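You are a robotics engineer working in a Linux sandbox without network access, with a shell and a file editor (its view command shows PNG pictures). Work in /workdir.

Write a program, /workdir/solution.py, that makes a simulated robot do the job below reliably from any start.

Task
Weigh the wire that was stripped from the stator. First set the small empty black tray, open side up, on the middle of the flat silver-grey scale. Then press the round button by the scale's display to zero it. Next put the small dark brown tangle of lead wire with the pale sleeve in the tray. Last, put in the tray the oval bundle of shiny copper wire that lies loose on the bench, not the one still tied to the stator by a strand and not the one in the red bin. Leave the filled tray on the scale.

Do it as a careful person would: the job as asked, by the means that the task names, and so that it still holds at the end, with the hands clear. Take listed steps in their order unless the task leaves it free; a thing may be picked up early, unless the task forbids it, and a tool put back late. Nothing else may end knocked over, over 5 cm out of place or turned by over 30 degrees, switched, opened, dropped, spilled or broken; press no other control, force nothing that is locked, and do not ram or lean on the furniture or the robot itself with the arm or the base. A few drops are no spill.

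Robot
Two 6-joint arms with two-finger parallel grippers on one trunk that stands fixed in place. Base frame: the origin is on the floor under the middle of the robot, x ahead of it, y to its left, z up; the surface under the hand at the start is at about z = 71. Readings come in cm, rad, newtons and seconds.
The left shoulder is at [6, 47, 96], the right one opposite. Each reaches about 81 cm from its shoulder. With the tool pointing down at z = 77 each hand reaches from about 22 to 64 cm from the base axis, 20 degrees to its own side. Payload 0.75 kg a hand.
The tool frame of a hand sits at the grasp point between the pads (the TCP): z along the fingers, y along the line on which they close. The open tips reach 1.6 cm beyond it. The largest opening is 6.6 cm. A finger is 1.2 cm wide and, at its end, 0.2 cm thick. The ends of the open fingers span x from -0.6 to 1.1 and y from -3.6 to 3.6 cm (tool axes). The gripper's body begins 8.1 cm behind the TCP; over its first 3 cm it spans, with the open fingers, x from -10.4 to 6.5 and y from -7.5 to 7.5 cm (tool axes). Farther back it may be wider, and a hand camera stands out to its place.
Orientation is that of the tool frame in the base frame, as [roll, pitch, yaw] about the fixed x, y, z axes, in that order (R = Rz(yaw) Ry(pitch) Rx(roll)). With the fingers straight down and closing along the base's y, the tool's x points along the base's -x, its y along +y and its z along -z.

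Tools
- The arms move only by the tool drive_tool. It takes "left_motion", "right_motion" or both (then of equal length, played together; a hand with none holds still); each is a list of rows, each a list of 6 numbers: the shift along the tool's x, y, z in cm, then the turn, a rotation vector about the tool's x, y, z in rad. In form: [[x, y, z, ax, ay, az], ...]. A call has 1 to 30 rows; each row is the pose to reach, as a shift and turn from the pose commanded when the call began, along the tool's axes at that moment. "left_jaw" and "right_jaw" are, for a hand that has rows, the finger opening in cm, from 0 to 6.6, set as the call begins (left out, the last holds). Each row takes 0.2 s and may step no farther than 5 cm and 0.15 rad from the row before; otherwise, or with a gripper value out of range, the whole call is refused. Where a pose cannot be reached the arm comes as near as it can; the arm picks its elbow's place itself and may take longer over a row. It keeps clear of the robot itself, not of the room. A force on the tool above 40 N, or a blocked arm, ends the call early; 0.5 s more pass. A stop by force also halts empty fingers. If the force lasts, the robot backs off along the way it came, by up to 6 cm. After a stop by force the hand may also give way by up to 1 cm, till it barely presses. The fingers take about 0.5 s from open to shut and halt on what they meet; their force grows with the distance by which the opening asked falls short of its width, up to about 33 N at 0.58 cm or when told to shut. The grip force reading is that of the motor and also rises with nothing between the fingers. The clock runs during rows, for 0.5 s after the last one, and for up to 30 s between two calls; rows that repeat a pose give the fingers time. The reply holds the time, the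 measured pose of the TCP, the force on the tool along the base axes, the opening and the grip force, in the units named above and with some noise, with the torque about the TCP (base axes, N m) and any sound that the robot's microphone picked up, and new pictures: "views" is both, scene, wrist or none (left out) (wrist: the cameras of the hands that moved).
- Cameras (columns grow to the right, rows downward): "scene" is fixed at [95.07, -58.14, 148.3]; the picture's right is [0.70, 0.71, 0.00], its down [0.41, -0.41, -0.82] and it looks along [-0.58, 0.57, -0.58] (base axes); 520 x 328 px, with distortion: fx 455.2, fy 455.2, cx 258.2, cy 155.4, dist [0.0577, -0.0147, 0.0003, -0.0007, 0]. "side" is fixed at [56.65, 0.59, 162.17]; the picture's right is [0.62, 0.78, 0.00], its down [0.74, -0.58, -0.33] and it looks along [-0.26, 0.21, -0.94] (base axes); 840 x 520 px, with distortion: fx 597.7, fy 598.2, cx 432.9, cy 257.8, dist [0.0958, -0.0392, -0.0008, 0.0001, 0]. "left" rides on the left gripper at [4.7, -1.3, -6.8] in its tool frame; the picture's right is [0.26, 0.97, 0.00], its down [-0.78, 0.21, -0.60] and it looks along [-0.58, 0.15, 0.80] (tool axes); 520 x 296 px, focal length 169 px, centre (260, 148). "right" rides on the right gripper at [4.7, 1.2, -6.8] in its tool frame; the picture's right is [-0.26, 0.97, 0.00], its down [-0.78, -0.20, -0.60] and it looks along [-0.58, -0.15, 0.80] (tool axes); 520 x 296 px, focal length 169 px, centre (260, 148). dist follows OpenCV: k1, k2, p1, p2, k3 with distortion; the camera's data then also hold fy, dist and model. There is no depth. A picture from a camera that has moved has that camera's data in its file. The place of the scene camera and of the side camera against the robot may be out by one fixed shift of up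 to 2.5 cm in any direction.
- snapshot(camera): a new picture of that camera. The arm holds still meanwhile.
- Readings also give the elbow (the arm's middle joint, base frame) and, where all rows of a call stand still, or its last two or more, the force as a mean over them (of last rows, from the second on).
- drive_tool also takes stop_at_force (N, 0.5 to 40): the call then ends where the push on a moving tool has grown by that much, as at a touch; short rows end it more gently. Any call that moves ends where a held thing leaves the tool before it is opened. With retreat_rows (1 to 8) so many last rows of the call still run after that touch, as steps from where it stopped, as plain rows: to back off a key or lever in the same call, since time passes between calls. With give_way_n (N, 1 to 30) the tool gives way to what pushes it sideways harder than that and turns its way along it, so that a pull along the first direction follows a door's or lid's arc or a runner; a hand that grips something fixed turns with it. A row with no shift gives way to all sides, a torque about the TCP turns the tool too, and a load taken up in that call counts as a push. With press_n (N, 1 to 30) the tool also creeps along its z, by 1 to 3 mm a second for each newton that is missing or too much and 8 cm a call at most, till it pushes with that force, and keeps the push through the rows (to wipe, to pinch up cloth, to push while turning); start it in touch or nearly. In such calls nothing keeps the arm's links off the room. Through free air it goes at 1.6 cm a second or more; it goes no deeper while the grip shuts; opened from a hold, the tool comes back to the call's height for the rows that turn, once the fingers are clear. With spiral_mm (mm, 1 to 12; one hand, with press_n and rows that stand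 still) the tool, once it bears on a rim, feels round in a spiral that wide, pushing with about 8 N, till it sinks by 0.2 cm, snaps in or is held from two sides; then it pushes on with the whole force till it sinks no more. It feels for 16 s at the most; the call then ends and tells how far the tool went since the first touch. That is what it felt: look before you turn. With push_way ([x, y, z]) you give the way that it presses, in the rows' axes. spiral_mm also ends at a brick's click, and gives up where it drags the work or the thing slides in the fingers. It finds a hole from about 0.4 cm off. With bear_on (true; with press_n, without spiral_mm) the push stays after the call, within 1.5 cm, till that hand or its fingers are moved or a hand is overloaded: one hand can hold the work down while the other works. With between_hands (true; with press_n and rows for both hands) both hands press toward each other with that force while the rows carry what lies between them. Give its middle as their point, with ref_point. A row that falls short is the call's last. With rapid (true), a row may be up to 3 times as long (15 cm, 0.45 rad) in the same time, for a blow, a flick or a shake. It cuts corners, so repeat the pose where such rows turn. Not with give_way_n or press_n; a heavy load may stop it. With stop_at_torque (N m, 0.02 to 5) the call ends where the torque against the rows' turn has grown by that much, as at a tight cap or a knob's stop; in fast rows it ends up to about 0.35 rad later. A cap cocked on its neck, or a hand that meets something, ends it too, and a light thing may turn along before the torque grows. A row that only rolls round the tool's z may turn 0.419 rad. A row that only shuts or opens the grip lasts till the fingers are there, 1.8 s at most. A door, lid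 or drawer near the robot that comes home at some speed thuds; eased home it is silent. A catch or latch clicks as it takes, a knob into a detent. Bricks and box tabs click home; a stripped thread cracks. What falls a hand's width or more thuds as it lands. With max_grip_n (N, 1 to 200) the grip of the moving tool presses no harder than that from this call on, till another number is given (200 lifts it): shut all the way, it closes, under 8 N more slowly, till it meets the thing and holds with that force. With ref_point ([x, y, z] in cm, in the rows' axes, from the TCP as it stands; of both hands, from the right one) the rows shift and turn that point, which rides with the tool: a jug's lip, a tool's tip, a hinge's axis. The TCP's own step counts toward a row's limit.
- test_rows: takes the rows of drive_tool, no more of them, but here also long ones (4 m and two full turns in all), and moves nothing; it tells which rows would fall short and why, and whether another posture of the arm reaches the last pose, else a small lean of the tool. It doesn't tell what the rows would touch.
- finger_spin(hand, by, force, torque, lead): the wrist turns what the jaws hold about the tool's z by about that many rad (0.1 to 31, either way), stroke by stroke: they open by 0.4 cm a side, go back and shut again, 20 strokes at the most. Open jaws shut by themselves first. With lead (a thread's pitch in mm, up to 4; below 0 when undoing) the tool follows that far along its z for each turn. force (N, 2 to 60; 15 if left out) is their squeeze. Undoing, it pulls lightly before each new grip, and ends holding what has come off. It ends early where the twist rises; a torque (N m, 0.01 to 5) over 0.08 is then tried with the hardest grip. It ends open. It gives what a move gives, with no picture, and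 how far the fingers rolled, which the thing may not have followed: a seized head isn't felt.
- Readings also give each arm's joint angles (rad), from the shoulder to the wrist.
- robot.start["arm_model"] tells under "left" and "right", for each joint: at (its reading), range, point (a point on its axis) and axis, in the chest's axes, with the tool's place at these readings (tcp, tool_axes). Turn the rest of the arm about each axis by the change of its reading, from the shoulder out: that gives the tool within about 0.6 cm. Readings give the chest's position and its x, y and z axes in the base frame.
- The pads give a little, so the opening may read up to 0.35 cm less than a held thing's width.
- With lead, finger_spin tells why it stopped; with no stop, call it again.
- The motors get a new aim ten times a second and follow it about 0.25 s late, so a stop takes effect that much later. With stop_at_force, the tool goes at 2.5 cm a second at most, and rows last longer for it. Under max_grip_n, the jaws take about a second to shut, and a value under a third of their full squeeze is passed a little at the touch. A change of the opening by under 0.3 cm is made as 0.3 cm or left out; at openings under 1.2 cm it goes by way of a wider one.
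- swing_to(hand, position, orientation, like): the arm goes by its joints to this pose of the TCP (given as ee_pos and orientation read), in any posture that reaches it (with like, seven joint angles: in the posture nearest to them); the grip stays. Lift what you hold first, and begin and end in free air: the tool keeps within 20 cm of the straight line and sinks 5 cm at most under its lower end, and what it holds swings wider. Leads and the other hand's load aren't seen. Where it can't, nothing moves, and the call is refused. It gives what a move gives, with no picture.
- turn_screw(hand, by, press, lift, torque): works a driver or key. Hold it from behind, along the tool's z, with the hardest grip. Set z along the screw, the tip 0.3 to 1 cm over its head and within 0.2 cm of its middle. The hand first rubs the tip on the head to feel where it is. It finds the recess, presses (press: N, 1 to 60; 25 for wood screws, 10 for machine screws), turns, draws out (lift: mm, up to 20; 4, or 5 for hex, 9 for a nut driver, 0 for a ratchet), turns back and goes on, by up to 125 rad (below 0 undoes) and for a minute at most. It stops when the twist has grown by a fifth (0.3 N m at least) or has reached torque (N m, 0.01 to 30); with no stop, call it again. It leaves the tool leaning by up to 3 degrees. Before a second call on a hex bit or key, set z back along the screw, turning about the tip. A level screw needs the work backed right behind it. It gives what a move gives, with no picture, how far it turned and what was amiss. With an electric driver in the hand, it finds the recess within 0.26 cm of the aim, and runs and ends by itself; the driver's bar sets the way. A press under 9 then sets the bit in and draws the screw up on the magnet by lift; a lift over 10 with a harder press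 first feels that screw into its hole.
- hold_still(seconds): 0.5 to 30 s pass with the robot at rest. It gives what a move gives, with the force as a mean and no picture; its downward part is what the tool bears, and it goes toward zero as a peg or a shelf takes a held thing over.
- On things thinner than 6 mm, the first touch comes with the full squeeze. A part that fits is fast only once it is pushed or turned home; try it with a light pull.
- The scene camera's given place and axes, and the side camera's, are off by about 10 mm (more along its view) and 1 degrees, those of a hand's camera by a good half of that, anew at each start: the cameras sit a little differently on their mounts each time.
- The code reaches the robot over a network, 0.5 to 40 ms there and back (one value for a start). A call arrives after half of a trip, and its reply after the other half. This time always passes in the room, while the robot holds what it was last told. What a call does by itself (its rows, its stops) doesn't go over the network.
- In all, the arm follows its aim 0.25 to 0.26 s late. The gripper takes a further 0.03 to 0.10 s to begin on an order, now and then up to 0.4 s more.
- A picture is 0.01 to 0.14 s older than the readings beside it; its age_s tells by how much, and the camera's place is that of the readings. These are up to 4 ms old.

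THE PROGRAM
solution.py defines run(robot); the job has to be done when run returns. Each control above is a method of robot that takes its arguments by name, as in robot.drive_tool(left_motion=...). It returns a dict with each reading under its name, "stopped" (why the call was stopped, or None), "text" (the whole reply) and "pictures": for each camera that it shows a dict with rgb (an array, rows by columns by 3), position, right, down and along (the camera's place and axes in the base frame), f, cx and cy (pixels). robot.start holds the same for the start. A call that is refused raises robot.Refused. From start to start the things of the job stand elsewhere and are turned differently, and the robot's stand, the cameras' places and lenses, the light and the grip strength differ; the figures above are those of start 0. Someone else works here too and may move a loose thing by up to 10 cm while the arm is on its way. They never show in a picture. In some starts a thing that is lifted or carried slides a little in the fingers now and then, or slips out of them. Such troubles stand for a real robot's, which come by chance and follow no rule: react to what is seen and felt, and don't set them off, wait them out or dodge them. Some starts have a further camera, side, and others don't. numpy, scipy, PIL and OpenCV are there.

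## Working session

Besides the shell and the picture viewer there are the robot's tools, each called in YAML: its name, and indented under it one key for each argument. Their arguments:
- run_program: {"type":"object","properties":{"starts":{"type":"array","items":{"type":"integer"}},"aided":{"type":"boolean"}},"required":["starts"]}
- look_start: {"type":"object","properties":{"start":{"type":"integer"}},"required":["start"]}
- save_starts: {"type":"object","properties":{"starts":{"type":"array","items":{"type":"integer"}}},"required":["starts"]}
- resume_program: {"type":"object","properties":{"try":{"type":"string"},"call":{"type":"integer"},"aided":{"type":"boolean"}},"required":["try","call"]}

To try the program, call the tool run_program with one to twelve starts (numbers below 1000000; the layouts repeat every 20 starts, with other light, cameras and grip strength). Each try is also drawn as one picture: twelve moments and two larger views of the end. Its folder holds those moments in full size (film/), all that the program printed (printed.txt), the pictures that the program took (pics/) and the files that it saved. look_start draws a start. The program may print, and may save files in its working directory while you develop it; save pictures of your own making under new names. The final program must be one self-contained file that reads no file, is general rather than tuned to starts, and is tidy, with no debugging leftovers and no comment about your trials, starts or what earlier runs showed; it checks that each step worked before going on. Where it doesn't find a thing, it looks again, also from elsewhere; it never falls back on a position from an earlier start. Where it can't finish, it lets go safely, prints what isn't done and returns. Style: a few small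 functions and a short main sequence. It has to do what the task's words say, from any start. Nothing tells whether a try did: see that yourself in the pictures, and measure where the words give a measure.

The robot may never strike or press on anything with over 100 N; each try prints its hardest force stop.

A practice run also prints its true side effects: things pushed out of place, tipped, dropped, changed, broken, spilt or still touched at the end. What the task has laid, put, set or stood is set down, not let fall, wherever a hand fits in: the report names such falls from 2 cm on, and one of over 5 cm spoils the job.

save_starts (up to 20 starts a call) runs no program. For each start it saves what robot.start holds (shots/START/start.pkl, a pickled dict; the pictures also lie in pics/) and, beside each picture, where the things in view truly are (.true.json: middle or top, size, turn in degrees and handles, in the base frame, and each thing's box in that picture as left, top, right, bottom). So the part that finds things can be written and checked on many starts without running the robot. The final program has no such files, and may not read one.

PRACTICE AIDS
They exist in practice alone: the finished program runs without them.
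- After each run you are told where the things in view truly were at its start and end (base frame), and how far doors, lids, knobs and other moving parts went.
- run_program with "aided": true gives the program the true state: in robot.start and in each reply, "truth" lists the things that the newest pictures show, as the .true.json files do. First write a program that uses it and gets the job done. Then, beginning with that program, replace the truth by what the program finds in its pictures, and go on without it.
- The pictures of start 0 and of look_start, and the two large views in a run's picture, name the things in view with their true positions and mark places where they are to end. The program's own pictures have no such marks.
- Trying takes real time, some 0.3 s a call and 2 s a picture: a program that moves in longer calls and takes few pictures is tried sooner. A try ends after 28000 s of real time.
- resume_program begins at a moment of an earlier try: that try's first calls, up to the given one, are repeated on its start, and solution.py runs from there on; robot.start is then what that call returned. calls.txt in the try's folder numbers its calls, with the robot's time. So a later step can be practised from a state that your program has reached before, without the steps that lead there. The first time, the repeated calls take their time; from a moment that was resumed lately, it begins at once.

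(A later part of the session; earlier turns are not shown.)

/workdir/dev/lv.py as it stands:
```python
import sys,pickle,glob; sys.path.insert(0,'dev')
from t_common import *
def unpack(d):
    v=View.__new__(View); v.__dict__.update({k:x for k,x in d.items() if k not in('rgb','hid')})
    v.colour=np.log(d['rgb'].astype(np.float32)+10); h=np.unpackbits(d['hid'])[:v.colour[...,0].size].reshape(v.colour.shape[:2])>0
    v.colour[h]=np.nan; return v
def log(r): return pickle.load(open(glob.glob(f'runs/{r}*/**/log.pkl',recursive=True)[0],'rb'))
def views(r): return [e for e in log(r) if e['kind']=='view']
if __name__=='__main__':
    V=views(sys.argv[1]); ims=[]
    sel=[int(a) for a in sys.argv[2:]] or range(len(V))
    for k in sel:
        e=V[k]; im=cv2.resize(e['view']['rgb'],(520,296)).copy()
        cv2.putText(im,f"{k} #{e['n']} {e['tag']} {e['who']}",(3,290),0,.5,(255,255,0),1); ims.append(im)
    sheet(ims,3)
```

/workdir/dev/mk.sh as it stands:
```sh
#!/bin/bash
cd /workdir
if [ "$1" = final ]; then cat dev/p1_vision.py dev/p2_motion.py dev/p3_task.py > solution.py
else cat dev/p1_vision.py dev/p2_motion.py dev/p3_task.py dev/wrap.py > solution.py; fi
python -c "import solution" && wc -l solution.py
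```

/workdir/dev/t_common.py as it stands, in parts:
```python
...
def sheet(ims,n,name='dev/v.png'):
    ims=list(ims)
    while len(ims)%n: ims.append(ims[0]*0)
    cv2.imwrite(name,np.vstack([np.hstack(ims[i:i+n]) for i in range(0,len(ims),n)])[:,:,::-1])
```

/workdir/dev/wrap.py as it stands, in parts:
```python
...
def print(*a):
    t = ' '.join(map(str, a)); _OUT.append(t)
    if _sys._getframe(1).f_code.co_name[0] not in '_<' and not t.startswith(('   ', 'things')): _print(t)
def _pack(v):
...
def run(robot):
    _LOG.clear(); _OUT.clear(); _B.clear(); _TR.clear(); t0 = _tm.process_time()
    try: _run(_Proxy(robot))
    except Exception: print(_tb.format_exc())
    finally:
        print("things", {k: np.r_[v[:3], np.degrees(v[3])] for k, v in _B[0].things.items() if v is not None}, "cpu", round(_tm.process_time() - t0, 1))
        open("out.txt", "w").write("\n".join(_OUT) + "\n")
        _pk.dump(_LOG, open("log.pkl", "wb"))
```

run_program:
  starts: [201,223,244,265,288,309,330,351]
  aided: true

```text
start 201: the program ran to its end; ended at 20 s after 11 calls; force stops 0; side effects: none; picture: runs/009_start201/film.png
truly, at the start (base frame, cm): small tray middle [41.1, -13.6, 72.5], turned 169.0 degrees; scrap scale pan top [47.8, 8.0, 72.8], turned -90.0 degrees; scrap scale tare button middle [37.4, 2.5, 72.9], slid to -0.0 (shut 0.0, open 0.2); lead wire tangle middle [51.9, 50.2, 72.2], turned -46.0 degrees; finished copper bundle middle [51.0, 24.1, 73.3], turned -91.0 degrees; terminal winding frame middle [36.6, 33.1, 79.2], turned -53.0 degrees; nearly stripped stator middle [33.3, 30.6, 79.1], turned -53.0 degrees; copper wire middle [35.7, 24.3, 77.1]; plain winding frame middle [30.0, 28.1, 79.1], turned -53.0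 degrees; scrap scale middle [46.0, 8.0, 71.9], turned -90.0 degrees; broken plastic piece middle [64.4, 23.8, 72.8], turned -80.0 degrees; broken plastic piece middle [71.4, 26.1, 72.7], turned 110.0 degrees; broken plastic piece middle [72.2, 36.6, 72.6], turned -70.0 degrees; copper wire ball middle [22.1, 18.7, 72.8], turned -62.0 degrees; broken plastic piece middle [67.6, 14.6, 72.8], turned 50.0 degrees; spring clip middle [61.3, -14.2, 72.6], turned -60.0 degrees
truly, at the end (base frame, cm): small tray middle [41.1, -13.6, 72.5], turned 169.0 degrees; scrap scale pan top [47.8, 8.0, 72.8], turned -90.0 degrees; scrap scale tare button middle [37.4, 2.5, 72.9], slid to -0.0 (shut 0.0, open 0.2); lead wire tangle middle [51.9, 50.2, 72.2], turned -46.0 degrees; finished copper bundle middle [51.0, 24.1, 73.3], turned -91.0 degrees; copper wire middle [35.7, 24.3, 77.1]; scrap scale middle [46.0, 8.0, 71.9], turned -90.0 degrees; plain winding frame middle [30.0, 28.1, 79.1], turned -53.0 degrees; nearly stripped stator middle [33.3, 30.6, 79.1], turned -53.0 degrees; terminal winding frame middle [36.6, 33.1, 79.2], turned -53.0 degrees; copper wire ball middle [22.1, 18.7, 72.8], turned -62.0 degrees; long bolt middle [31.6, -36.2, 71.4], turned 132.0 degrees; copper lead snip middle [25.1, -39.9, 71.2], turned -70.0 degrees; copper lead snip middle [22.1, -31.8, 71.2], turned 0.0 degrees; broken plastic piece middle [64.4, 23.8, 72.8], turned -80.0 degrees; broken plastic piece middle [67.6, 14.6, 72.8], turned 50.0 degrees
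truly, parts that move: scrap scale tare button slides from 0 (shut) to 2 (open) mm: -0 at the start, -0 to -0 on the way, -0 at the end; pliers handle turns from 0 (shut) to 32 (open) degrees: 0 at the start, 0 to 0 on the way, 0 at the end
Traceback (most recent call last):
  File "solution.py", line 856, in run
    try: _run(_Proxy(robot))
         ~~~~^^^^^^^^^^^^^^^
  File "solution.py", line 792, in run
    survey(bench)
    ~~~~~~^^^^^^^
  File "solution.py", line 682, in survey
    pose = bench.find(name, view, *ZONE)
  File "solution.py", line 836, in _new
    r = old(self, *a, **k); after(self, r, *a, **k); return r
  File "solution.py", line 633, in find
    pose = FIND[name](view, np.array([*middle[:2], height]), reach)
  File "solution.py", line 264, in find_tangle
    maroon = np.minimum(cv2.resize(ndimage.median_filter(cream[::5, ::5], 11), cream.shape), 0.03) - cream
             ~~~~~~~~~~~~~~~~~~~~~~~~~~~~~~~~~~~~~~~~~~~~~~~~~~~~~~~~~~~~~~~~~~~~~~~~~~~~~~~~~~~~~~^~~~~~~
ValueError: operands could not be broadcast together with shapes (695,321) (321,695)

start 223: the program ran to its end; ended at 20 s after 11 calls; force stops 0; side effects: none; picture: runs/009_start223/film.png
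truly, at the start (base frame, cm): small tray middle [39.3, -20.4, 72.5], turned -83.0 degrees; scrap scale pan top [47.8, 8.0, 72.8], turned -90.0 degrees; scrap scale tare button middle [37.4, 2.5, 72.9], slid to -0.0 (shut 0.0, open 0.2); lead wire tangle middle [49.9, 38.1, 72.2], turned 148.0 degrees; finished copper bundle middle [48.1, 26.5, 73.3], turned -91.0 degrees; copper wire middle [35.7, 24.4, 77.1]; terminal winding frame middle [36.6, 33.1, 79.2], turned -53.0 degrees; nearly stripped stator middle [33.3, 30.6, 79.1], turned -53.0 degrees; plain winding frame middle [30.0, 28.1, 79.1], turned -53.0 degrees; scrap scale middle [46.0, 8.0, 71.9], turned -90.0 degrees; copper wire ball middle [22.1, 18.7, 72.8], turned -62.0 degrees; broken plastic piece middle [64.4, 23.8, 72.8], turned -80.0 degrees; broken plastic piece middle [67.6, 14.6, 72.8], turned 50.0 degrees; broken plastic piece middle [71.4, 26.1, 72.7], turned 110.0 degrees; plywood board middle [67.6, 7.3, 71.6], turned -89.0 degrees; broken plastic piece middle [73.9, 20.0, 72.9], turned -10.0 degrees
truly, at the end (base frame, cm): small tray middle [39.3, -20.4, 72.5], turned -83.0 degrees; scrap scale pan top [47.8, 8.0, 72.8], turned -90.0 degrees; scrap scale tare button middle [37.4, 2.5, 72.9], slid to -0.0 (shut 0.0, open 0.2); lead wire tangle middle [49.9, 38.1, 72.2], turned 148.0 degrees; finished copper bundle middle [48.1, 26.5, 73.3], turned -91.0 degrees; copper wire middle [35.7, 24.4, 77.1]; scrap scale middle [46.0, 8.0, 71.9], turned -90.0 degrees; plain winding frame middle [30.0, 28.1, 79.1], turned -53.0 degrees; nearly stripped stator middle [33.3, 30.6, 79.1], turned -53.0 degrees; terminal winding frame middle [36.6, 33.1, 79.2], turned -53.0 degrees; copper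 wire ball middle [22.1, 18.7, 72.8], turned -62.0 degrees; long bolt middle [31.6, -36.2, 71.4], turned 132.0 degrees; copper lead snip middle [25.1, -39.9, 71.2], turned -70.0 degrees; copper lead snip middle [22.1, -31.8, 71.2], turned 0.0 degrees; broken plastic piece middle [64.4, 23.8, 72.8], turned -80.0 degrees; broken plastic piece middle [67.6, 14.6, 72.8], turned 50.0 degrees
truly, parts that move: scrap scale tare button slides from 0 (shut) to 2 (open) mm: -0 at the start, -0 to -0 on the way, -0 at the end; pliers handle turns from 0 (shut) to 32 (open) degrees: 0 at the start, 0 to 0 on the way, 0 at the end
Traceback (most recent call last):
  File "solution.py", line 856, in run
    try: _run(_Proxy(robot))
         ~~~~^^^^^^^^^^^^^^^
  File "solution.py", line 792, in run
    survey(bench)
    ~~~~~~^^^^^^^
  File "solution.py", line 682, in survey
    pose = bench.find(name, view, *ZONE)
  File "solution.py", line 836, in _new
    r = old(self, *a, **k); after(self, r, *a, **k); return r
  File "solution.py", line 633, in find
    pose = FIND[name](view, np.array([*middle[:2], height]), reach)
  File "solution.py", line 264, in find_tangle
    maroon = np.minimum(cv2.resize(ndimage.median_filter(cream[::5, ::5], 11), cream.shape), 0.03) - cream
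             ~~~~~~~~~~~~~~~~~~~~~~~~~~~~~~~~~~~~~~~~~~~~~~~~~~~~~~~~~~~~~~~~~~~~~~~~~~~~~~~~~~~~~~^~~~~~~
ValueError: operands could not be broadcast together with shapes (695,321) (321,695)

start 244: the program ran to its end; ended at 20 s after 12 calls; force stops 0; side effects: none; picture: runs/009_start244/film.png
truly, at the start (base frame, cm): small tray middle [44.5, -17.4, 72.5], turned -91.0 degrees; scrap scale pan top [47.8, 3.0, 72.8], turned -90.0 degrees; scrap scale tare button middle [37.4, -2.5, 72.9], slid to -0.0 (shut 0.0, open 0.2); lead wire tangle middle [46.9, 35.7, 72.2], turned 149.0 degrees; finished copper bundle middle [50.0, 21.5, 73.3], turned 92.0 degrees; terminal winding frame middle [36.6, 28.1, 79.2], turned -53.0 degrees; nearly stripped stator middle [33.3, 25.6, 79.1], turned -53.0 degrees; copper wire middle [35.7, 19.3, 77.1]; plain winding frame middle [30.0, 23.1, 79.1], turned -53.0 degrees; scrap scale middle [46.0, 3.0, 71.9], turned -90.0 degrees; copper wire ball middle [22.1, 13.7, 72.8], turned -62.0 degrees; broken plastic piece middle [64.4, 18.8, 72.8], turned -80.0 degrees; broken plastic piece middle [67.6, 9.6, 72.8], turned 50.0 degrees; broken plastic piece middle [71.4, 21.1, 72.7], turned 110.0 degrees; broken plastic piece middle [72.2, 31.6, 72.6], turned -70.0 degrees; broken plastic piece middle [73.9, 15.0, 72.9], turned -10.0 degrees
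truly, at the end (base frame, cm): small tray middle [44.5, -17.4, 72.5], turned -91.0 degrees; scrap scale pan top [47.8, 3.0, 72.8], turned -90.0 degrees; scrap scale tare button middle [37.4, -2.5, 72.9], slid to -0.0 (shut 0.0, open 0.2); lead wire tangle middle [46.9, 35.7, 72.2], turned 149.0 degrees; finished copper bundle middle [50.0, 21.5, 73.3], turned 92.0 degrees; scrap scale middle [46.0, 3.0, 71.9], turned -90.0 degrees; copper wire middle [35.7, 19.3, 77.1]; plain winding frame middle [30.0, 23.1, 79.1], turned -53.0 degrees; nearly stripped stator middle [33.3, 25.6, 79.1], turned -53.0 degrees; terminal winding frame middle [36.6, 28.1, 79.2], turned -53.0 degrees; copper wire ball middle [22.1, 13.7, 72.8], turned -62.0 degrees; long bolt middle [31.6, -41.2, 71.4], turned 132.0 degrees; copper lead snip middle [25.1, -44.9, 71.2], turned -70.0 degrees; copper lead snip middle [22.1, -36.8, 71.2], turned 0.0 degrees; plywood board middle [67.6, 2.3, 71.6], turned -89.0 degrees; broken plastic piece middle [67.6, 9.6, 72.8], turned 50.0 degrees
truly, parts that move: scrap scale tare button slides from 0 (shut) to 2 (open) mm: -0 at the start, -0 to -0 on the way, -0 at the end; pliers handle turns from 0 (shut) to 32 (open) degrees: 0 at the start, 0 to 0 on the way, 0 at the end
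Traceback (most recent call last):
  File "solution.py", line 856, in run
    try: _run(_Proxy(robot))
         ~~~~^^^^^^^^^^^^^^^
  File "solution.py", line 792, in run
    survey(bench)
    ~~~~~~^^^^^^^
  File "solution.py", line 682, in survey
    pose = bench.find(name, view, *ZONE)
  File "solution.py", line 836, in _new
    r = old(self, *a, **k); after(self, r, *a, **k); return r
  File "solution.py", line 633, in find
    pose = FIND[name](view, np.array([*middle[:2], height]), reach)
  File "solution.py", line 264, in find_tangle
    maroon = np.minimum(cv2.resize(ndimage.median_filter(cream[::5, ::5], 11), cream.shape), 0.03) - cream
             ~~~~~~~~~~~~~~~~~~~~~~~~~~~~~~~~~~~~~~~~~~~~~~~~~~~~~~~~~~~~~~~~~~~~~~~~~~~~~~~~~~~~~~^~~~~~~
ValueError: operands could not be broadcast together with shapes (695,321) (321,695)

start 265: the program ran to its end; ended at 20 s after 11 calls; force stops 0; side effects: none; picture: runs/009_start265/film.png
truly, at the start (base frame, cm): small tray middle [44.3, -21.0, 72.5], turned 19.0 degrees; scrap scale pan top [47.8, 8.0, 72.8], turned -90.0 degrees; scrap scale tare button middle [37.4, 2.5, 72.9], slid to -0.0 (shut 0.0, open 0.2); lead wire tangle middle [51.3, 37.7, 72.2], turned 74.0 degrees; finished copper bundle middle [49.2, 24.1, 73.3], turned 96.0 degrees; copper wire middle [35.7, 24.3, 77.1]; plain winding frame middle [30.0, 28.1, 79.1], turned -53.0 degrees; nearly stripped stator middle [33.3, 30.6, 79.1], turned -53.0 degrees; terminal winding frame middle [36.6, 33.1, 79.2], turned -53.0 degrees; scrap scale middle [46.0, 8.0, 71.9], turned -90.0 degrees; spring clip middle [61.3, -14.2, 72.6], turned -60.0 degrees; copper wire ball middle [22.1, 18.7, 72.8], turned -62.0 degrees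; long bolt middle [31.6, -36.2, 71.4], turned 132.0 degrees; broken plastic piece middle [64.4, 23.8, 72.8], turned -80.0 degrees; plywood board middle [67.6, 7.3, 71.6], turned -89.0 degrees; copper lead snip middle [25.1, -39.9, 71.2], turned -70.0 degrees
truly, at the end (base frame, cm): small tray middle [44.3, -21.0, 72.5], turned 19.0 degrees; scrap scale pan top [47.8, 8.0, 72.8], turned -90.0 degrees; scrap scale tare button middle [37.4, 2.5, 72.9], slid to -0.0 (shut 0.0, open 0.2); lead wire tangle middle [51.3, 37.7, 72.2], turned 74.0 degrees; finished copper bundle middle [49.2, 24.1, 73.3], turned 96.0 degrees; scrap scale middle [46.0, 8.0, 71.9], turned -90.0 degrees; copper wire middle [35.7, 24.3, 77.1]; plain winding frame middle [30.0, 28.1, 79.1], turned -53.0 degrees; nearly stripped stator middle [33.3, 30.6, 79.1], turned -53.0 degrees; terminal winding frame middle [36.6, 33.1, 79.2], turned -53.0 degrees; copper wire ball middle [22.1, 18.7, 72.8], turned -62.0 degrees; long bolt middle [31.6, -36.2, 71.4], turned 132.0 degrees; copper lead snip middle [25.1, -39.9, 71.2], turned -70.0 degrees; copper lead snip middle [22.1, -31.8, 71.2], turned 0.0 degrees; plywood board middle [67.6, 7.3, 71.6], turned -89.0 degrees; broken plastic piece middle [67.6, 14.6, 72.8], turned 50.0 degrees
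truly, parts that move: scrap scale tare button slides from 0 (shut) to 2 (open) mm: -0 at the start, -0 to -0 on the way, -0 at the end; pliers handle turns from 0 (shut) to 32 (open) degrees: 0 at the start, 0 to 0 on the way, 0 at the end
Traceback (most recent call last):
  File "solution.py", line 856, in run
    try: _run(_Proxy(robot))
         ~~~~^^^^^^^^^^^^^^^
  File "solution.py", line 792, in run
    survey(bench)
    ~~~~~~^^^^^^^
  File "solution.py", line 682, in survey
    pose = bench.find(name, view, *ZONE)
  File "solution.py", line 836, in _new
    r = old(self, *a, **k); after(self, r, *a, **k); return r
  File "solution.py", line 633, in find
    pose = FIND[name](view, np.array([*middle[:2], height]), reach)
  File "solution.py", line 264, in find_tangle
    maroon = np.minimum(cv2.resize(ndimage.median_filter(cream[::5, ::5], 11), cream.shape), 0.03) - cream
             ~~~~~~~~~~~~~~~~~~~~~~~~~~~~~~~~~~~~~~~~~~~~~~~~~~~~~~~~~~~~~~~~~~~~~~~~~~~~~~~~~~~~~~^~~~~~~
ValueError: operands could not be broadcast together with shapes (695,321) (321,695)

start 288: the program ran to its end; ended at 20 s after 11 calls; force stops 0; side effects: none; picture: runs/009_start288/film.png
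truly, at the start (base frame, cm): small tray middle [37.3, -14.2, 72.5], turned -120.0 degrees; scrap scale pan top [42.8, 8.0, 72.8], turned -90.0 degrees; scrap scale tare button middle [32.4, 2.5, 72.9], slid to -0.0 (shut 0.0, open 0.2); lead wire tangle middle [41.0, 44.3, 72.2], turned 77.0 degrees; finished copper bundle middle [42.7, 27.4, 73.3], turned -76.0 degrees; terminal winding frame middle [31.6, 33.1, 79.2], turned -53.0 degrees; nearly stripped stator middle [28.3, 30.6, 79.1], turned -53.0 degrees; plain winding frame middle [25.0, 28.1, 79.1], turned -53.0 degrees; copper wire middle [30.7, 24.3, 77.1]; scrap scale middle [41.0, 8.0, 71.9], turned -90.0 degrees; copper wire ball middle [17.1, 18.7, 72.8], turned -62.0 degrees; copper lead snip middle [17.1, -31.8, 71.2], turned 0.0 degrees; spring clip middle [56.3, -14.2, 72.6], turned -60.0 degrees; long bolt middle [26.6, -36.2, 71.4], turned 132.0 degrees; broken plastic piece middle [59.4, 23.8, 72.8], turned -80.0 degrees; copper lead snip middle [20.1, -39.9, 71.2], turned -70.0 degrees
truly, at the end (base frame, cm): small tray middle [37.3, -14.2, 72.5], turned -120.0 degrees; scrap scale pan top [42.8, 8.0, 72.8], turned -90.0 degrees; scrap scale tare button middle [32.4, 2.5, 72.9], slid to -0.0 (shut 0.0, open 0.2); lead wire tangle middle [41.0, 44.3, 72.2], turned 77.0 degrees; finished copper bundle middle [42.7, 27.4, 73.3], turned -76.0 degrees; scrap scale middle [41.0, 8.0, 71.9], turned -90.0 degrees; copper wire middle [30.7, 24.3, 77.1]; plain winding frame middle [25.0, 28.1, 79.1], turned -53.0 degrees; nearly stripped stator middle [28.3, 30.6, 79.1], turned -53.0 degrees; copper wire ball middle [17.1, 18.7, 72.8], turned -62.0 degrees; terminal winding frame middle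 [31.6, 33.1, 79.2], turned -53.0 degrees; long bolt middle [26.6, -36.2, 71.4], turned 132.0 degrees; copper lead snip middle [20.1, -39.9, 71.2], turned -70.0 degrees; pliers handle middle [51.8, -51.2, 72.1], turned to 0.0 degrees (shut 0.0, open 32.0); plywood board middle [62.6, 7.3, 71.6], turned -89.0 degrees; spring clip middle [56.3, -14.2, 72.6], turned -60.0 degrees
truly, parts that move: scrap scale tare button slides from 0 (shut) to 2 (open) mm: -0 at the start, -0 to -0 on the way, -0 at the end; pliers handle turns from 0 (shut) to 32 (open) degrees: 0 at the start, 0 to 0 on the way, 0 at the end
Traceback (most recent call last):
  File "solution.py", line 856, in run
    try: _run(_Proxy(robot))
         ~~~~^^^^^^^^^^^^^^^
  File "solution.py", line 792, in run
    survey(bench)
    ~~~~~~^^^^^^^
  File "solution.py", line 682, in survey
    pose = bench.find(name, view, *ZONE)
  File "solution.py", line 836, in _new
    r = old(self, *a, **k); after(self, r, *a, **k); return r
  File "solution.py", line 633, in find
    pose = FIND[name](view, np.array([*middle[:2], height]), reach)
  File "solution.py", line 264, in find_tangle
    maroon = np.minimum(cv2.resize(ndimage.median_filter(cream[::5, ::5], 11), cream.shape), 0.03) - cream
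             ~~~~~~~~~~~~~~~~~~~~~~~~~~~~~~~~~~~~~~~~~~~~~~~~~~~~~~~~~~~~~~~~~~~~~~~~~~~~~~~~~~~~~~^~~~~~~
ValueError: operands could not be broadcast together with shapes (695,321) (321,695)

start 309: the program ran to its end; ended at 19 s after 11 calls; force stops 0; side effects: none; picture: runs/009_start309/film.png
truly, at the start (base frame, cm): small tray middle [35.8, -14.5, 72.5], turned 156.0 degrees; scrap scale pan top [47.8, 8.0, 72.8], turned -90.0 degrees; scrap scale tare button middle [37.4, 2.5, 72.9], slid to -0.0 (shut 0.0, open 0.2); lead wire tangle middle [43.2, 45.2, 72.2], turned -42.0 degrees; finished copper bundle middle [51.0, 25.0, 73.3], turned 0.0 degrees; terminal winding frame middle [36.6, 33.1, 79.2], turned -53.0 degrees; nearly stripped stator middle [33.3, 30.6, 79.1], turned -53.0 degrees; plain winding frame middle [30.0, 28.1, 79.1], turned -53.0 degrees; copper wire middle [35.7, 24.4, 77.1]; copper wire ball middle [22.1, 18.7, 72.8], turned -62.0 degrees; scrap scale middle [46.0, 8.0, 71.9], turned -90.0 degrees; broken plastic piece middle [64.4, 23.8, 72.8], turned -80.0 degrees; spring clip middle [61.3, -14.2, 72.6], turned -60.0 degrees; copper lead snip middle [22.1, -31.8, 71.2], turned 0.0 degrees; broken plastic piece middle [67.6, 14.6, 72.8], turned 50.0 degrees; long bolt middle [31.6, -36.2, 71.4], turned 132.0 degrees
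truly, at the end (base frame, cm): small tray middle [35.8, -14.5, 72.5], turned 156.0 degrees; scrap scale pan top [47.8, 8.0, 72.8], turned -90.0 degrees; scrap scale tare button middle [37.4, 2.5, 72.9], slid to -0.0 (shut 0.0, open 0.2); lead wire tangle middle [43.2, 45.2, 72.2], turned -42.0 degrees; finished copper bundle middle [51.0, 25.0, 73.3], turned 0.0 degrees; scrap scale middle [46.0, 8.0, 71.9], turned -90.0 degrees; copper wire middle [35.7, 24.4, 77.1]; plain winding frame middle [30.0, 28.1, 79.1], turned -53.0 degrees; nearly stripped stator middle [33.3, 30.6, 79.1], turned -53.0 degrees; terminal winding frame middle [36.6, 33.1, 79.2], turned -53.0 degrees; copper wire ball middle [22.1, 18.7, 72.8], turned -62.0 degrees; long bolt middle [31.6, -36.2, 71.4], turned 132.0 degrees; copper lead snip middle [25.1, -39.9, 71.2], turned -70.0 degrees; copper lead snip middle [22.1, -31.8, 71.2], turned 0.0 degrees; plywood board middle [67.6, 7.3, 71.6], turned -89.0 degrees; broken plastic piece middle [67.6, 14.6, 72.8], turned 50.0 degrees
truly, parts that move: scrap scale tare button slides from 0 (shut) to 2 (open) mm: -0 at the start, -0 to -0 on the way, -0 at the end; pliers handle turns from 0 (shut) to 32 (open) degrees: 0 at the start, 0 to 0 on the way, 0 at the end
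Traceback (most recent call last):
  File "solution.py", line 856, in run
    try: _run(_Proxy(robot))
         ~~~~^^^^^^^^^^^^^^^
  File "solution.py", line 792, in run
    survey(bench)
    ~~~~~~^^^^^^^
  File "solution.py", line 682, in survey
    pose = bench.find(name, view, *ZONE)
  File "solution.py", line 836, in _new
    r = old(self, *a, **k); after(self, r, *a, **k); return r
  File "solution.py", line 633, in find
    pose = FIND[name](view, np.array([*middle[:2], height]), reach)
  File "solution.py", line 264, in find_tangle
    maroon = np.minimum(cv2.resize(ndimage.median_filter(cream[::5, ::5], 11), cream.shape), 0.03) - cream
             ~~~~~~~~~~~~~~~~~~~~~~~~~~~~~~~~~~~~~~~~~~~~~~~~~~~~~~~~~~~~~~~~~~~~~~~~~~~~~~~~~~~~~~^~~~~~~
ValueError: operands could not be broadcast together with shapes (695,321) (321,695)

start 330: the program ran to its end; ended at 20 s after 11 calls; force stops 0; side effects: none; picture: runs/009_start330/film.png
truly, at the start (base frame, cm): small tray middle [38.0, -23.5, 72.5], turned -120.0 degrees; scrap scale pan top [42.8, -2.0, 72.8], turned -90.0 degrees; scrap scale tare button middle [32.4, -7.5, 72.9], slid to -0.0 (shut 0.0, open 0.2); lead wire tangle middle [43.7, 35.8, 72.2], turned -141.0 degrees; finished copper bundle middle [44.6, 17.1, 73.3], turned -88.0 degrees; terminal winding frame middle [31.6, 23.1, 79.2], turned -53.0 degrees; nearly stripped stator middle [28.3, 20.6, 79.1], turned -53.0 degrees; plain winding frame middle [25.0, 18.1, 79.1], turned -53.0 degrees; copper wire middle [30.7, 14.3, 77.1]; scrap scale middle [41.0, -2.0, 71.9], turned -90.0 degrees; copper wire ball middle [17.1, 8.7, 72.8], turned -62.0 degrees; spring clip middle [56.3, -24.2, 72.6], turned -60.0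 degrees; broken plastic piece middle [59.4, 13.8, 72.8], turned -80.0 degrees; plywood board middle [62.6, -2.7, 71.6], turned -89.0 degrees; broken plastic piece middle [62.6, 4.6, 72.8], turned 50.0 degrees; copper lead snip middle [17.1, -41.8, 71.2], turned 0.0 degrees
truly, at the end (base frame, cm): small tray middle [38.0, -23.5, 72.5], turned -120.0 degrees; scrap scale pan top [42.8, -2.0, 72.8], turned -90.0 degrees; scrap scale tare button middle [32.4, -7.5, 72.9], slid to -0.0 (shut 0.0, open 0.2); lead wire tangle middle [43.7, 35.8, 72.2], turned -141.0 degrees; finished copper bundle middle [44.6, 17.1, 73.3], turned -88.0 degrees; scrap scale middle [41.0, -2.0, 71.9], turned -90.0 degrees; copper wire middle [30.7, 14.3, 77.1]; plain winding frame middle [25.0, 18.1, 79.1], turned -53.0 degrees; nearly stripped stator middle [28.3, 20.6, 79.1], turned -53.0 degrees; copper wire ball middle [17.1, 8.7, 72.8], turned -62.0 degrees; terminal winding frame middle [31.6, 23.1, 79.2], turned -53.0 degrees; long bolt middle [26.6, -46.2, 71.4], turned 132.0 degrees; copper lead snip middle [20.1, -49.9, 71.2], turned -70.0 degrees; copper lead snip middle [17.1, -41.8, 71.2], turned 0.0 degrees; plywood board middle [62.6, -2.7, 71.6], turned -89.0 degrees; broken plastic piece middle [62.6, 4.6, 72.8], turned 50.0 degrees
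truly, parts that move: scrap scale tare button slides from 0 (shut) to 2 (open) mm: -0 at the start, -0 to -0 on the way, -0 at the end; pliers handle turns from 0 (shut) to 32 (open) degrees: 0 at the start, 0 to 0 on the way, 0 at the end
Traceback (most recent call last):
  File "solution.py", line 856, in run
    try: _run(_Proxy(robot))
         ~~~~^^^^^^^^^^^^^^^
  File "solution.py", line 792, in run
    survey(bench)
    ~~~~~~^^^^^^^
  File "solution.py", line 682, in survey
    pose = bench.find(name, view, *ZONE)
  File "solution.py", line 836, in _new
    r = old(self, *a, **k); after(self, r, *a, **k); return r
  File "solution.py", line 633, in find
    pose = FIND[name](view, np.array([*middle[:2], height]), reach)
  File "solution.py", line 264, in find_tangle
    maroon = np.minimum(cv2.resize(ndimage.median_filter(cream[::5, ::5], 11), cream.shape), 0.03) - cream
             ~~~~~~~~~~~~~~~~~~~~~~~~~~~~~~~~~~~~~~~~~~~~~~~~~~~~~~~~~~~~~~~~~~~~~~~~~~~~~~~~~~~~~~^~~~~~~
ValueError: operands could not be broadcast together with shapes (695,321) (321,695)

start 351: the program ran to its end; ended at 20 s after 11 calls; force stops 0; side effects: none; picture: runs/009_start351/film.png
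truly, at the start (base frame, cm): small tray middle [41.5, -12.7, 72.5], turned -79.0 degrees; scrap scale pan top [42.8, 8.0, 72.8], turned -90.0 degrees; scrap scale tare button middle [32.4, 2.5, 72.9], slid to -0.0 (shut 0.0, open 0.2); lead wire tangle middle [46.1, 43.7, 72.2], turned -147.0 degrees; finished copper bundle middle [44.7, 26.2, 73.3], turned -64.0 degrees; terminal winding frame middle [31.6, 33.1, 79.2], turned -53.0 degrees; nearly stripped stator middle [28.3, 30.6, 79.1], turned -53.0 degrees; copper wire middle [30.7, 24.3, 77.1]; plain winding frame middle [25.0, 28.1, 79.1], turned -53.0 degrees; scrap scale middle [41.0, 8.0, 71.9], turned -90.0 degrees; spring clip middle [56.3, -14.2, 72.6], turned -60.0 degrees; copper wire ball middle [17.1, 18.7, 72.8], turned -62.0 degrees; broken plastic piece middle [59.4, 23.8, 72.8], turned -80.0 degrees; broken plastic piece middle [62.6, 14.6, 72.8], turned 50.0 degrees; broken plastic piece middle [66.4, 26.1, 72.7], turned 110.0 degrees; plywood board middle [62.6, 7.3, 71.6], turned -89.0 degrees
truly, at the end (base frame, cm): small tray middle [41.5, -12.7, 72.5], turned -79.0 degrees; scrap scale pan top [42.8, 8.0, 72.8], turned -90.0 degrees; scrap scale tare button middle [32.4, 2.5, 72.9], slid to -0.0 (shut 0.0, open 0.2); lead wire tangle middle [46.1, 43.7, 72.2], turned -147.0 degrees; finished copper bundle middle [44.7, 26.2, 73.3], turned -64.0 degrees; copper wire middle [30.7, 24.3, 77.1]; scrap scale middle [41.0, 8.0, 71.9], turned -90.0 degrees; plain winding frame middle [25.0, 28.1, 79.1], turned -53.0 degrees; nearly stripped stator middle [28.3, 30.6, 79.1], turned -53.0 degrees; copper wire ball middle [17.1, 18.7, 72.8], turned -62.0 degrees; terminal winding frame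 middle [31.6, 33.1, 79.2], turned -53.0 degrees; long bolt middle [26.6, -36.2, 71.4], turned 132.0 degrees; pliers handle middle [51.8, -51.2, 72.1], turned to 0.0 degrees (shut 0.0, open 32.0); combination pliers middle [56.5, -52.2, 72.0], turned -138.0 degrees; plywood board middle [62.6, 7.3, 71.6], turned -89.0 degrees; broken plastic piece middle [59.4, 23.8, 72.8], turned -80.0 degrees
truly, parts that move: scrap scale tare button slides from 0 (shut) to 2 (open) mm: -0 at the start, -0 to -0 on the way, -0 at the end; pliers handle turns from 0 (shut) to 32 (open) degrees: 0 at the start, 0 to 0 on the way, 0 at the end
Traceback (most recent call last):
  File "solution.py", line 856, in run
    try: _run(_Proxy(robot))
         ~~~~^^^^^^^^^^^^^^^
  File "solution.py", line 792, in run
    survey(bench)
    ~~~~~~^^^^^^^
  File "solution.py", line 682, in survey
    pose = bench.find(name, view, *ZONE)
  File "solution.py", line 836, in _new
    r = old(self, *a, **k); after(self, r, *a, **k); return r
  File "solution.py", line 633, in find
    pose = FIND[name](view, np.array([*middle[:2], height]), reach)
  File "solution.py", line 264, in find_tangle
    maroon = np.minimum(cv2.resize(ndimage.median_filter(cream[::5, ::5], 11), cream.shape), 0.03) - cream
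             ~~~~~~~~~~~~~~~~~~~~~~~~~~~~~~~~~~~~~~~~~~~~~~~~~~~~~~~~~~~~~~~~~~~~~~~~~~~~~~~~~~~~~~^~~~~~~
ValueError: operands could not be broadcast together with shapes (695,321) (321,695)
```

```bash
cd /workdir; sed -i 's/11), cream.shape), 0.03)/11), cream.shape[::-1]), 0.03)/' dev/p1_vision.py; sed -i 's/except Exception: print(_tb.format_exc())/except Exception: print(_tb.format_exc()); _print("CRASH", _tb.format_exc()[-200:])/' dev/wrap.py; sed -i "s/if _sys._getframe(1).f_code.co_name\[0\] not in '_<' and not t.startswith(('   ', 'things'))/if _sys._getframe(1).f_code.co_name[0] not in '_<' and not t.startswith(('   ', 'things', 'Traceback'))/" dev/wrap.py; dev/mk.sh
cat > dev/pick.py <<'EOF'
from lv import *
V=views(sys.argv[1]); ims=[]
for k,e in enumerate(V):
    if e['n'] in map(int,sys.argv[2:]):
        im=cv2.resize(e['view']['rgb'],(520,296)).copy(); cv2.putText(im,f"{k} #{e['n']} {e['tag']} {e['who']}",(3,290),0,.5,(255,255,0),1); ims.append(im)
sheet(ims,3)
EOF
python - <<'EOF'
import sys; sys.path.insert(0,'dev')
from lv import *
print([(k,e['n'],e['who'][-22:]) for k,e in enumerate(views('008_start7'))])
EOF
python dev/lv.py 008_start7 4 5 12 18 19 23
```

```text
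861 solution.py
[(0, 5, 'survey'), (1, 6, 'survey'), (2, 8, 'rvey/look_at/look_from'), (3, 11, 'rvey/look_at/look_from'), (4, 13, 'rvey/look_at/look_from'), (5, 16, 'rry/approach/look_from'), (6, 18, 'rry/approach/sightings'), (7, 20, 'rry/approach/look_from'), (8, 21, 'rry/approach/sightings'), (9, 23, 'rry/approach/look_from'), (10, 25, 'ings/look_at/look_from'), (11, 27, 'rry/approach/look_from'), (12, 35, 'put/carry/set_down'), (13, 41, 'tled/look_at/look_from'), (14, 43, 'rry/approach/look_from'), (15, 51, 'put/carry/set_down'), (16, 57, 'tled/look_at/look_from'), (17, 59, 'tare/look_from'), (18, 66, 'tare'), (19, 69, 'rry/approach/look_from'), (20, 77, 'put/carry/set_down'), (21, 83, 'tled/look_at/look_from'), (22, 85, 'rry/approach/look_from'), (23, 87, 'rry/approach/sightings'), (24, 89, 'rry/approach/look_from'), (25, 96, 'put/carry/set_down'), (26, 101, 'tled/look_at/look_from')]
```

View /workdir/dev/v.png

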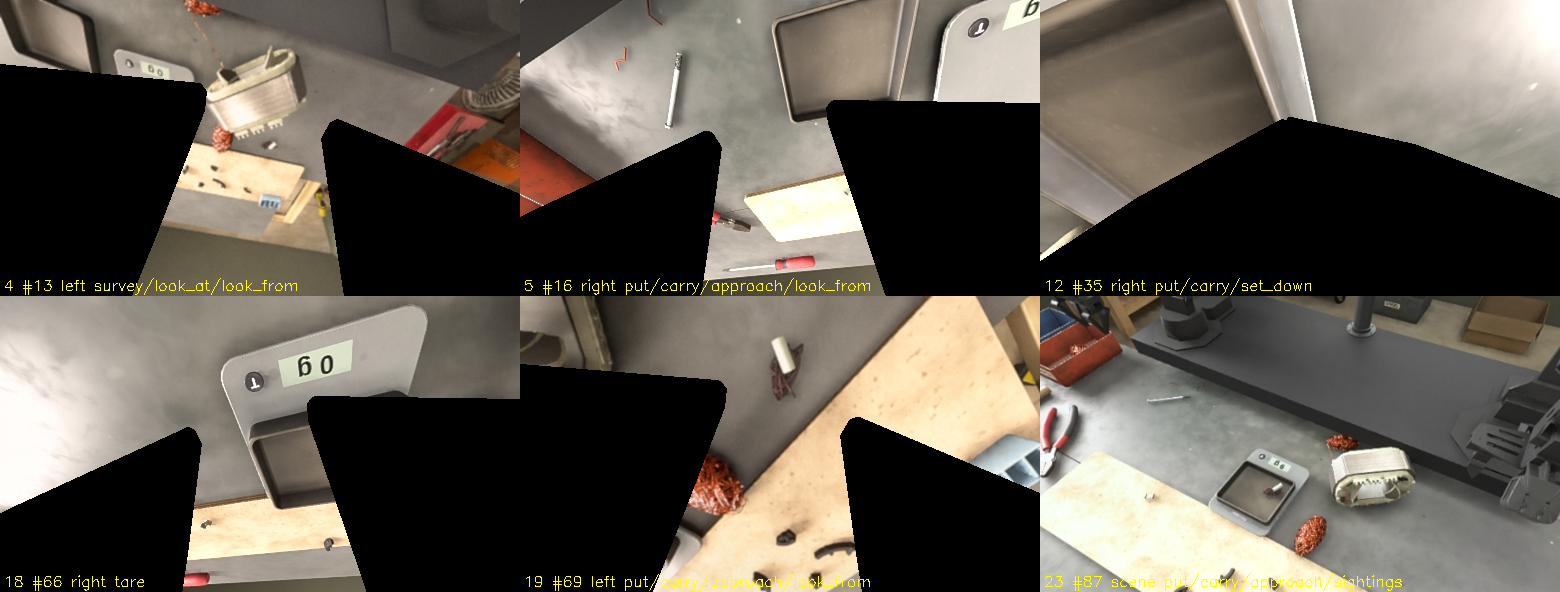

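run_program:
  starts: [201]
  aided: true

```text
start 201: the program ran to its end; ended at 135 s after 71 calls; force stops 0; side effects: none; picture: runs/010_start201/film.png
truly, at the start (base frame, cm): small tray middle [41.1, -13.6, 72.5], turned 169.0 degrees; scrap scale pan top [47.8, 8.0, 72.8], turned -90.0 degrees; scrap scale tare button middle [37.4, 2.5, 72.9], slid to -0.0 (shut 0.0, open 0.2); lead wire tangle middle [51.9, 50.2, 72.2], turned -46.0 degrees; finished copper bundle middle [51.0, 24.1, 73.3], turned -91.0 degrees; terminal winding frame middle [36.6, 33.1, 79.2], turned -53.0 degrees; nearly stripped stator middle [33.3, 30.6, 79.1], turned -53.0 degrees; copper wire middle [35.7, 24.3, 77.1]; plain winding frame middle [30.0, 28.1, 79.1], turned -53.0 degrees; scrap scale middle [46.0, 8.0, 71.9], turned -90.0 degrees; broken plastic piece middle [64.4, 23.8, 72.8], turned -80.0 degrees; broken plastic piece middle [71.4, 26.1, 72.7], turned 110.0 degrees; broken plastic piece middle [72.2, 36.6, 72.6], turned -70.0 degrees; copper wire ball middle [22.1, 18.7, 72.8], turned -62.0 degrees; broken plastic piece middle [67.6, 14.6, 72.8], turned 50.0 degrees; spring clip middle [61.3, -14.2, 72.6], turned -60.0 degrees
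truly, at the end (base frame, cm): small tray middle [47.9, 8.3, 74.3], turned -90.0 degrees; scrap scale pan top [47.8, 8.0, 72.8], turned -90.0 degrees; scrap scale tare button middle [37.4, 2.5, 72.9], slid to -0.0 (shut 0.0, open 0.2); lead wire tangle middle [51.6, 11.5, 74.4], turned -136.0 degrees; finished copper bundle middle [46.1, 7.7, 75.5], turned -90.0 degrees; terminal winding frame middle [36.6, 33.1, 79.2], turned -53.0 degrees; nearly stripped stator middle [33.3, 30.6, 79.1], turned -53.0 degrees; plain winding frame middle [30.0, 28.1, 79.1], turned -53.0 degrees; long bolt middle [31.6, -36.2, 71.4], turned 132.0 degrees; copper wire middle [35.7, 24.3, 77.1]; copper lead snip middle [25.1, -39.9, 71.2], turned -70.0 degrees; copper lead snip middle [22.1, -31.8, 71.2], turned 0.0 degrees; pliers handle middle [56.8, -51.2, 72.1], turned to 0.0 degrees (shut 0.0, open 32.0); copper wire ball middle [22.1, 18.7, 72.8], turned -62.0 degrees; copper bin middle [32.0, -75.5, 75.2], turned -90.0 degrees; combination pliers middle [61.5, -52.2, 72.0], turned -138.0 degrees
truly, parts that move: scrap scale tare button slides from 0 (shut) to 2 (open) mm: -0 at the start, -0 to 2 on the way, -0 at the end; pliers handle turns from 0 (shut) to 32 (open) degrees: 0 at the start, 0 to 0 on the way, 0 at the end
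```

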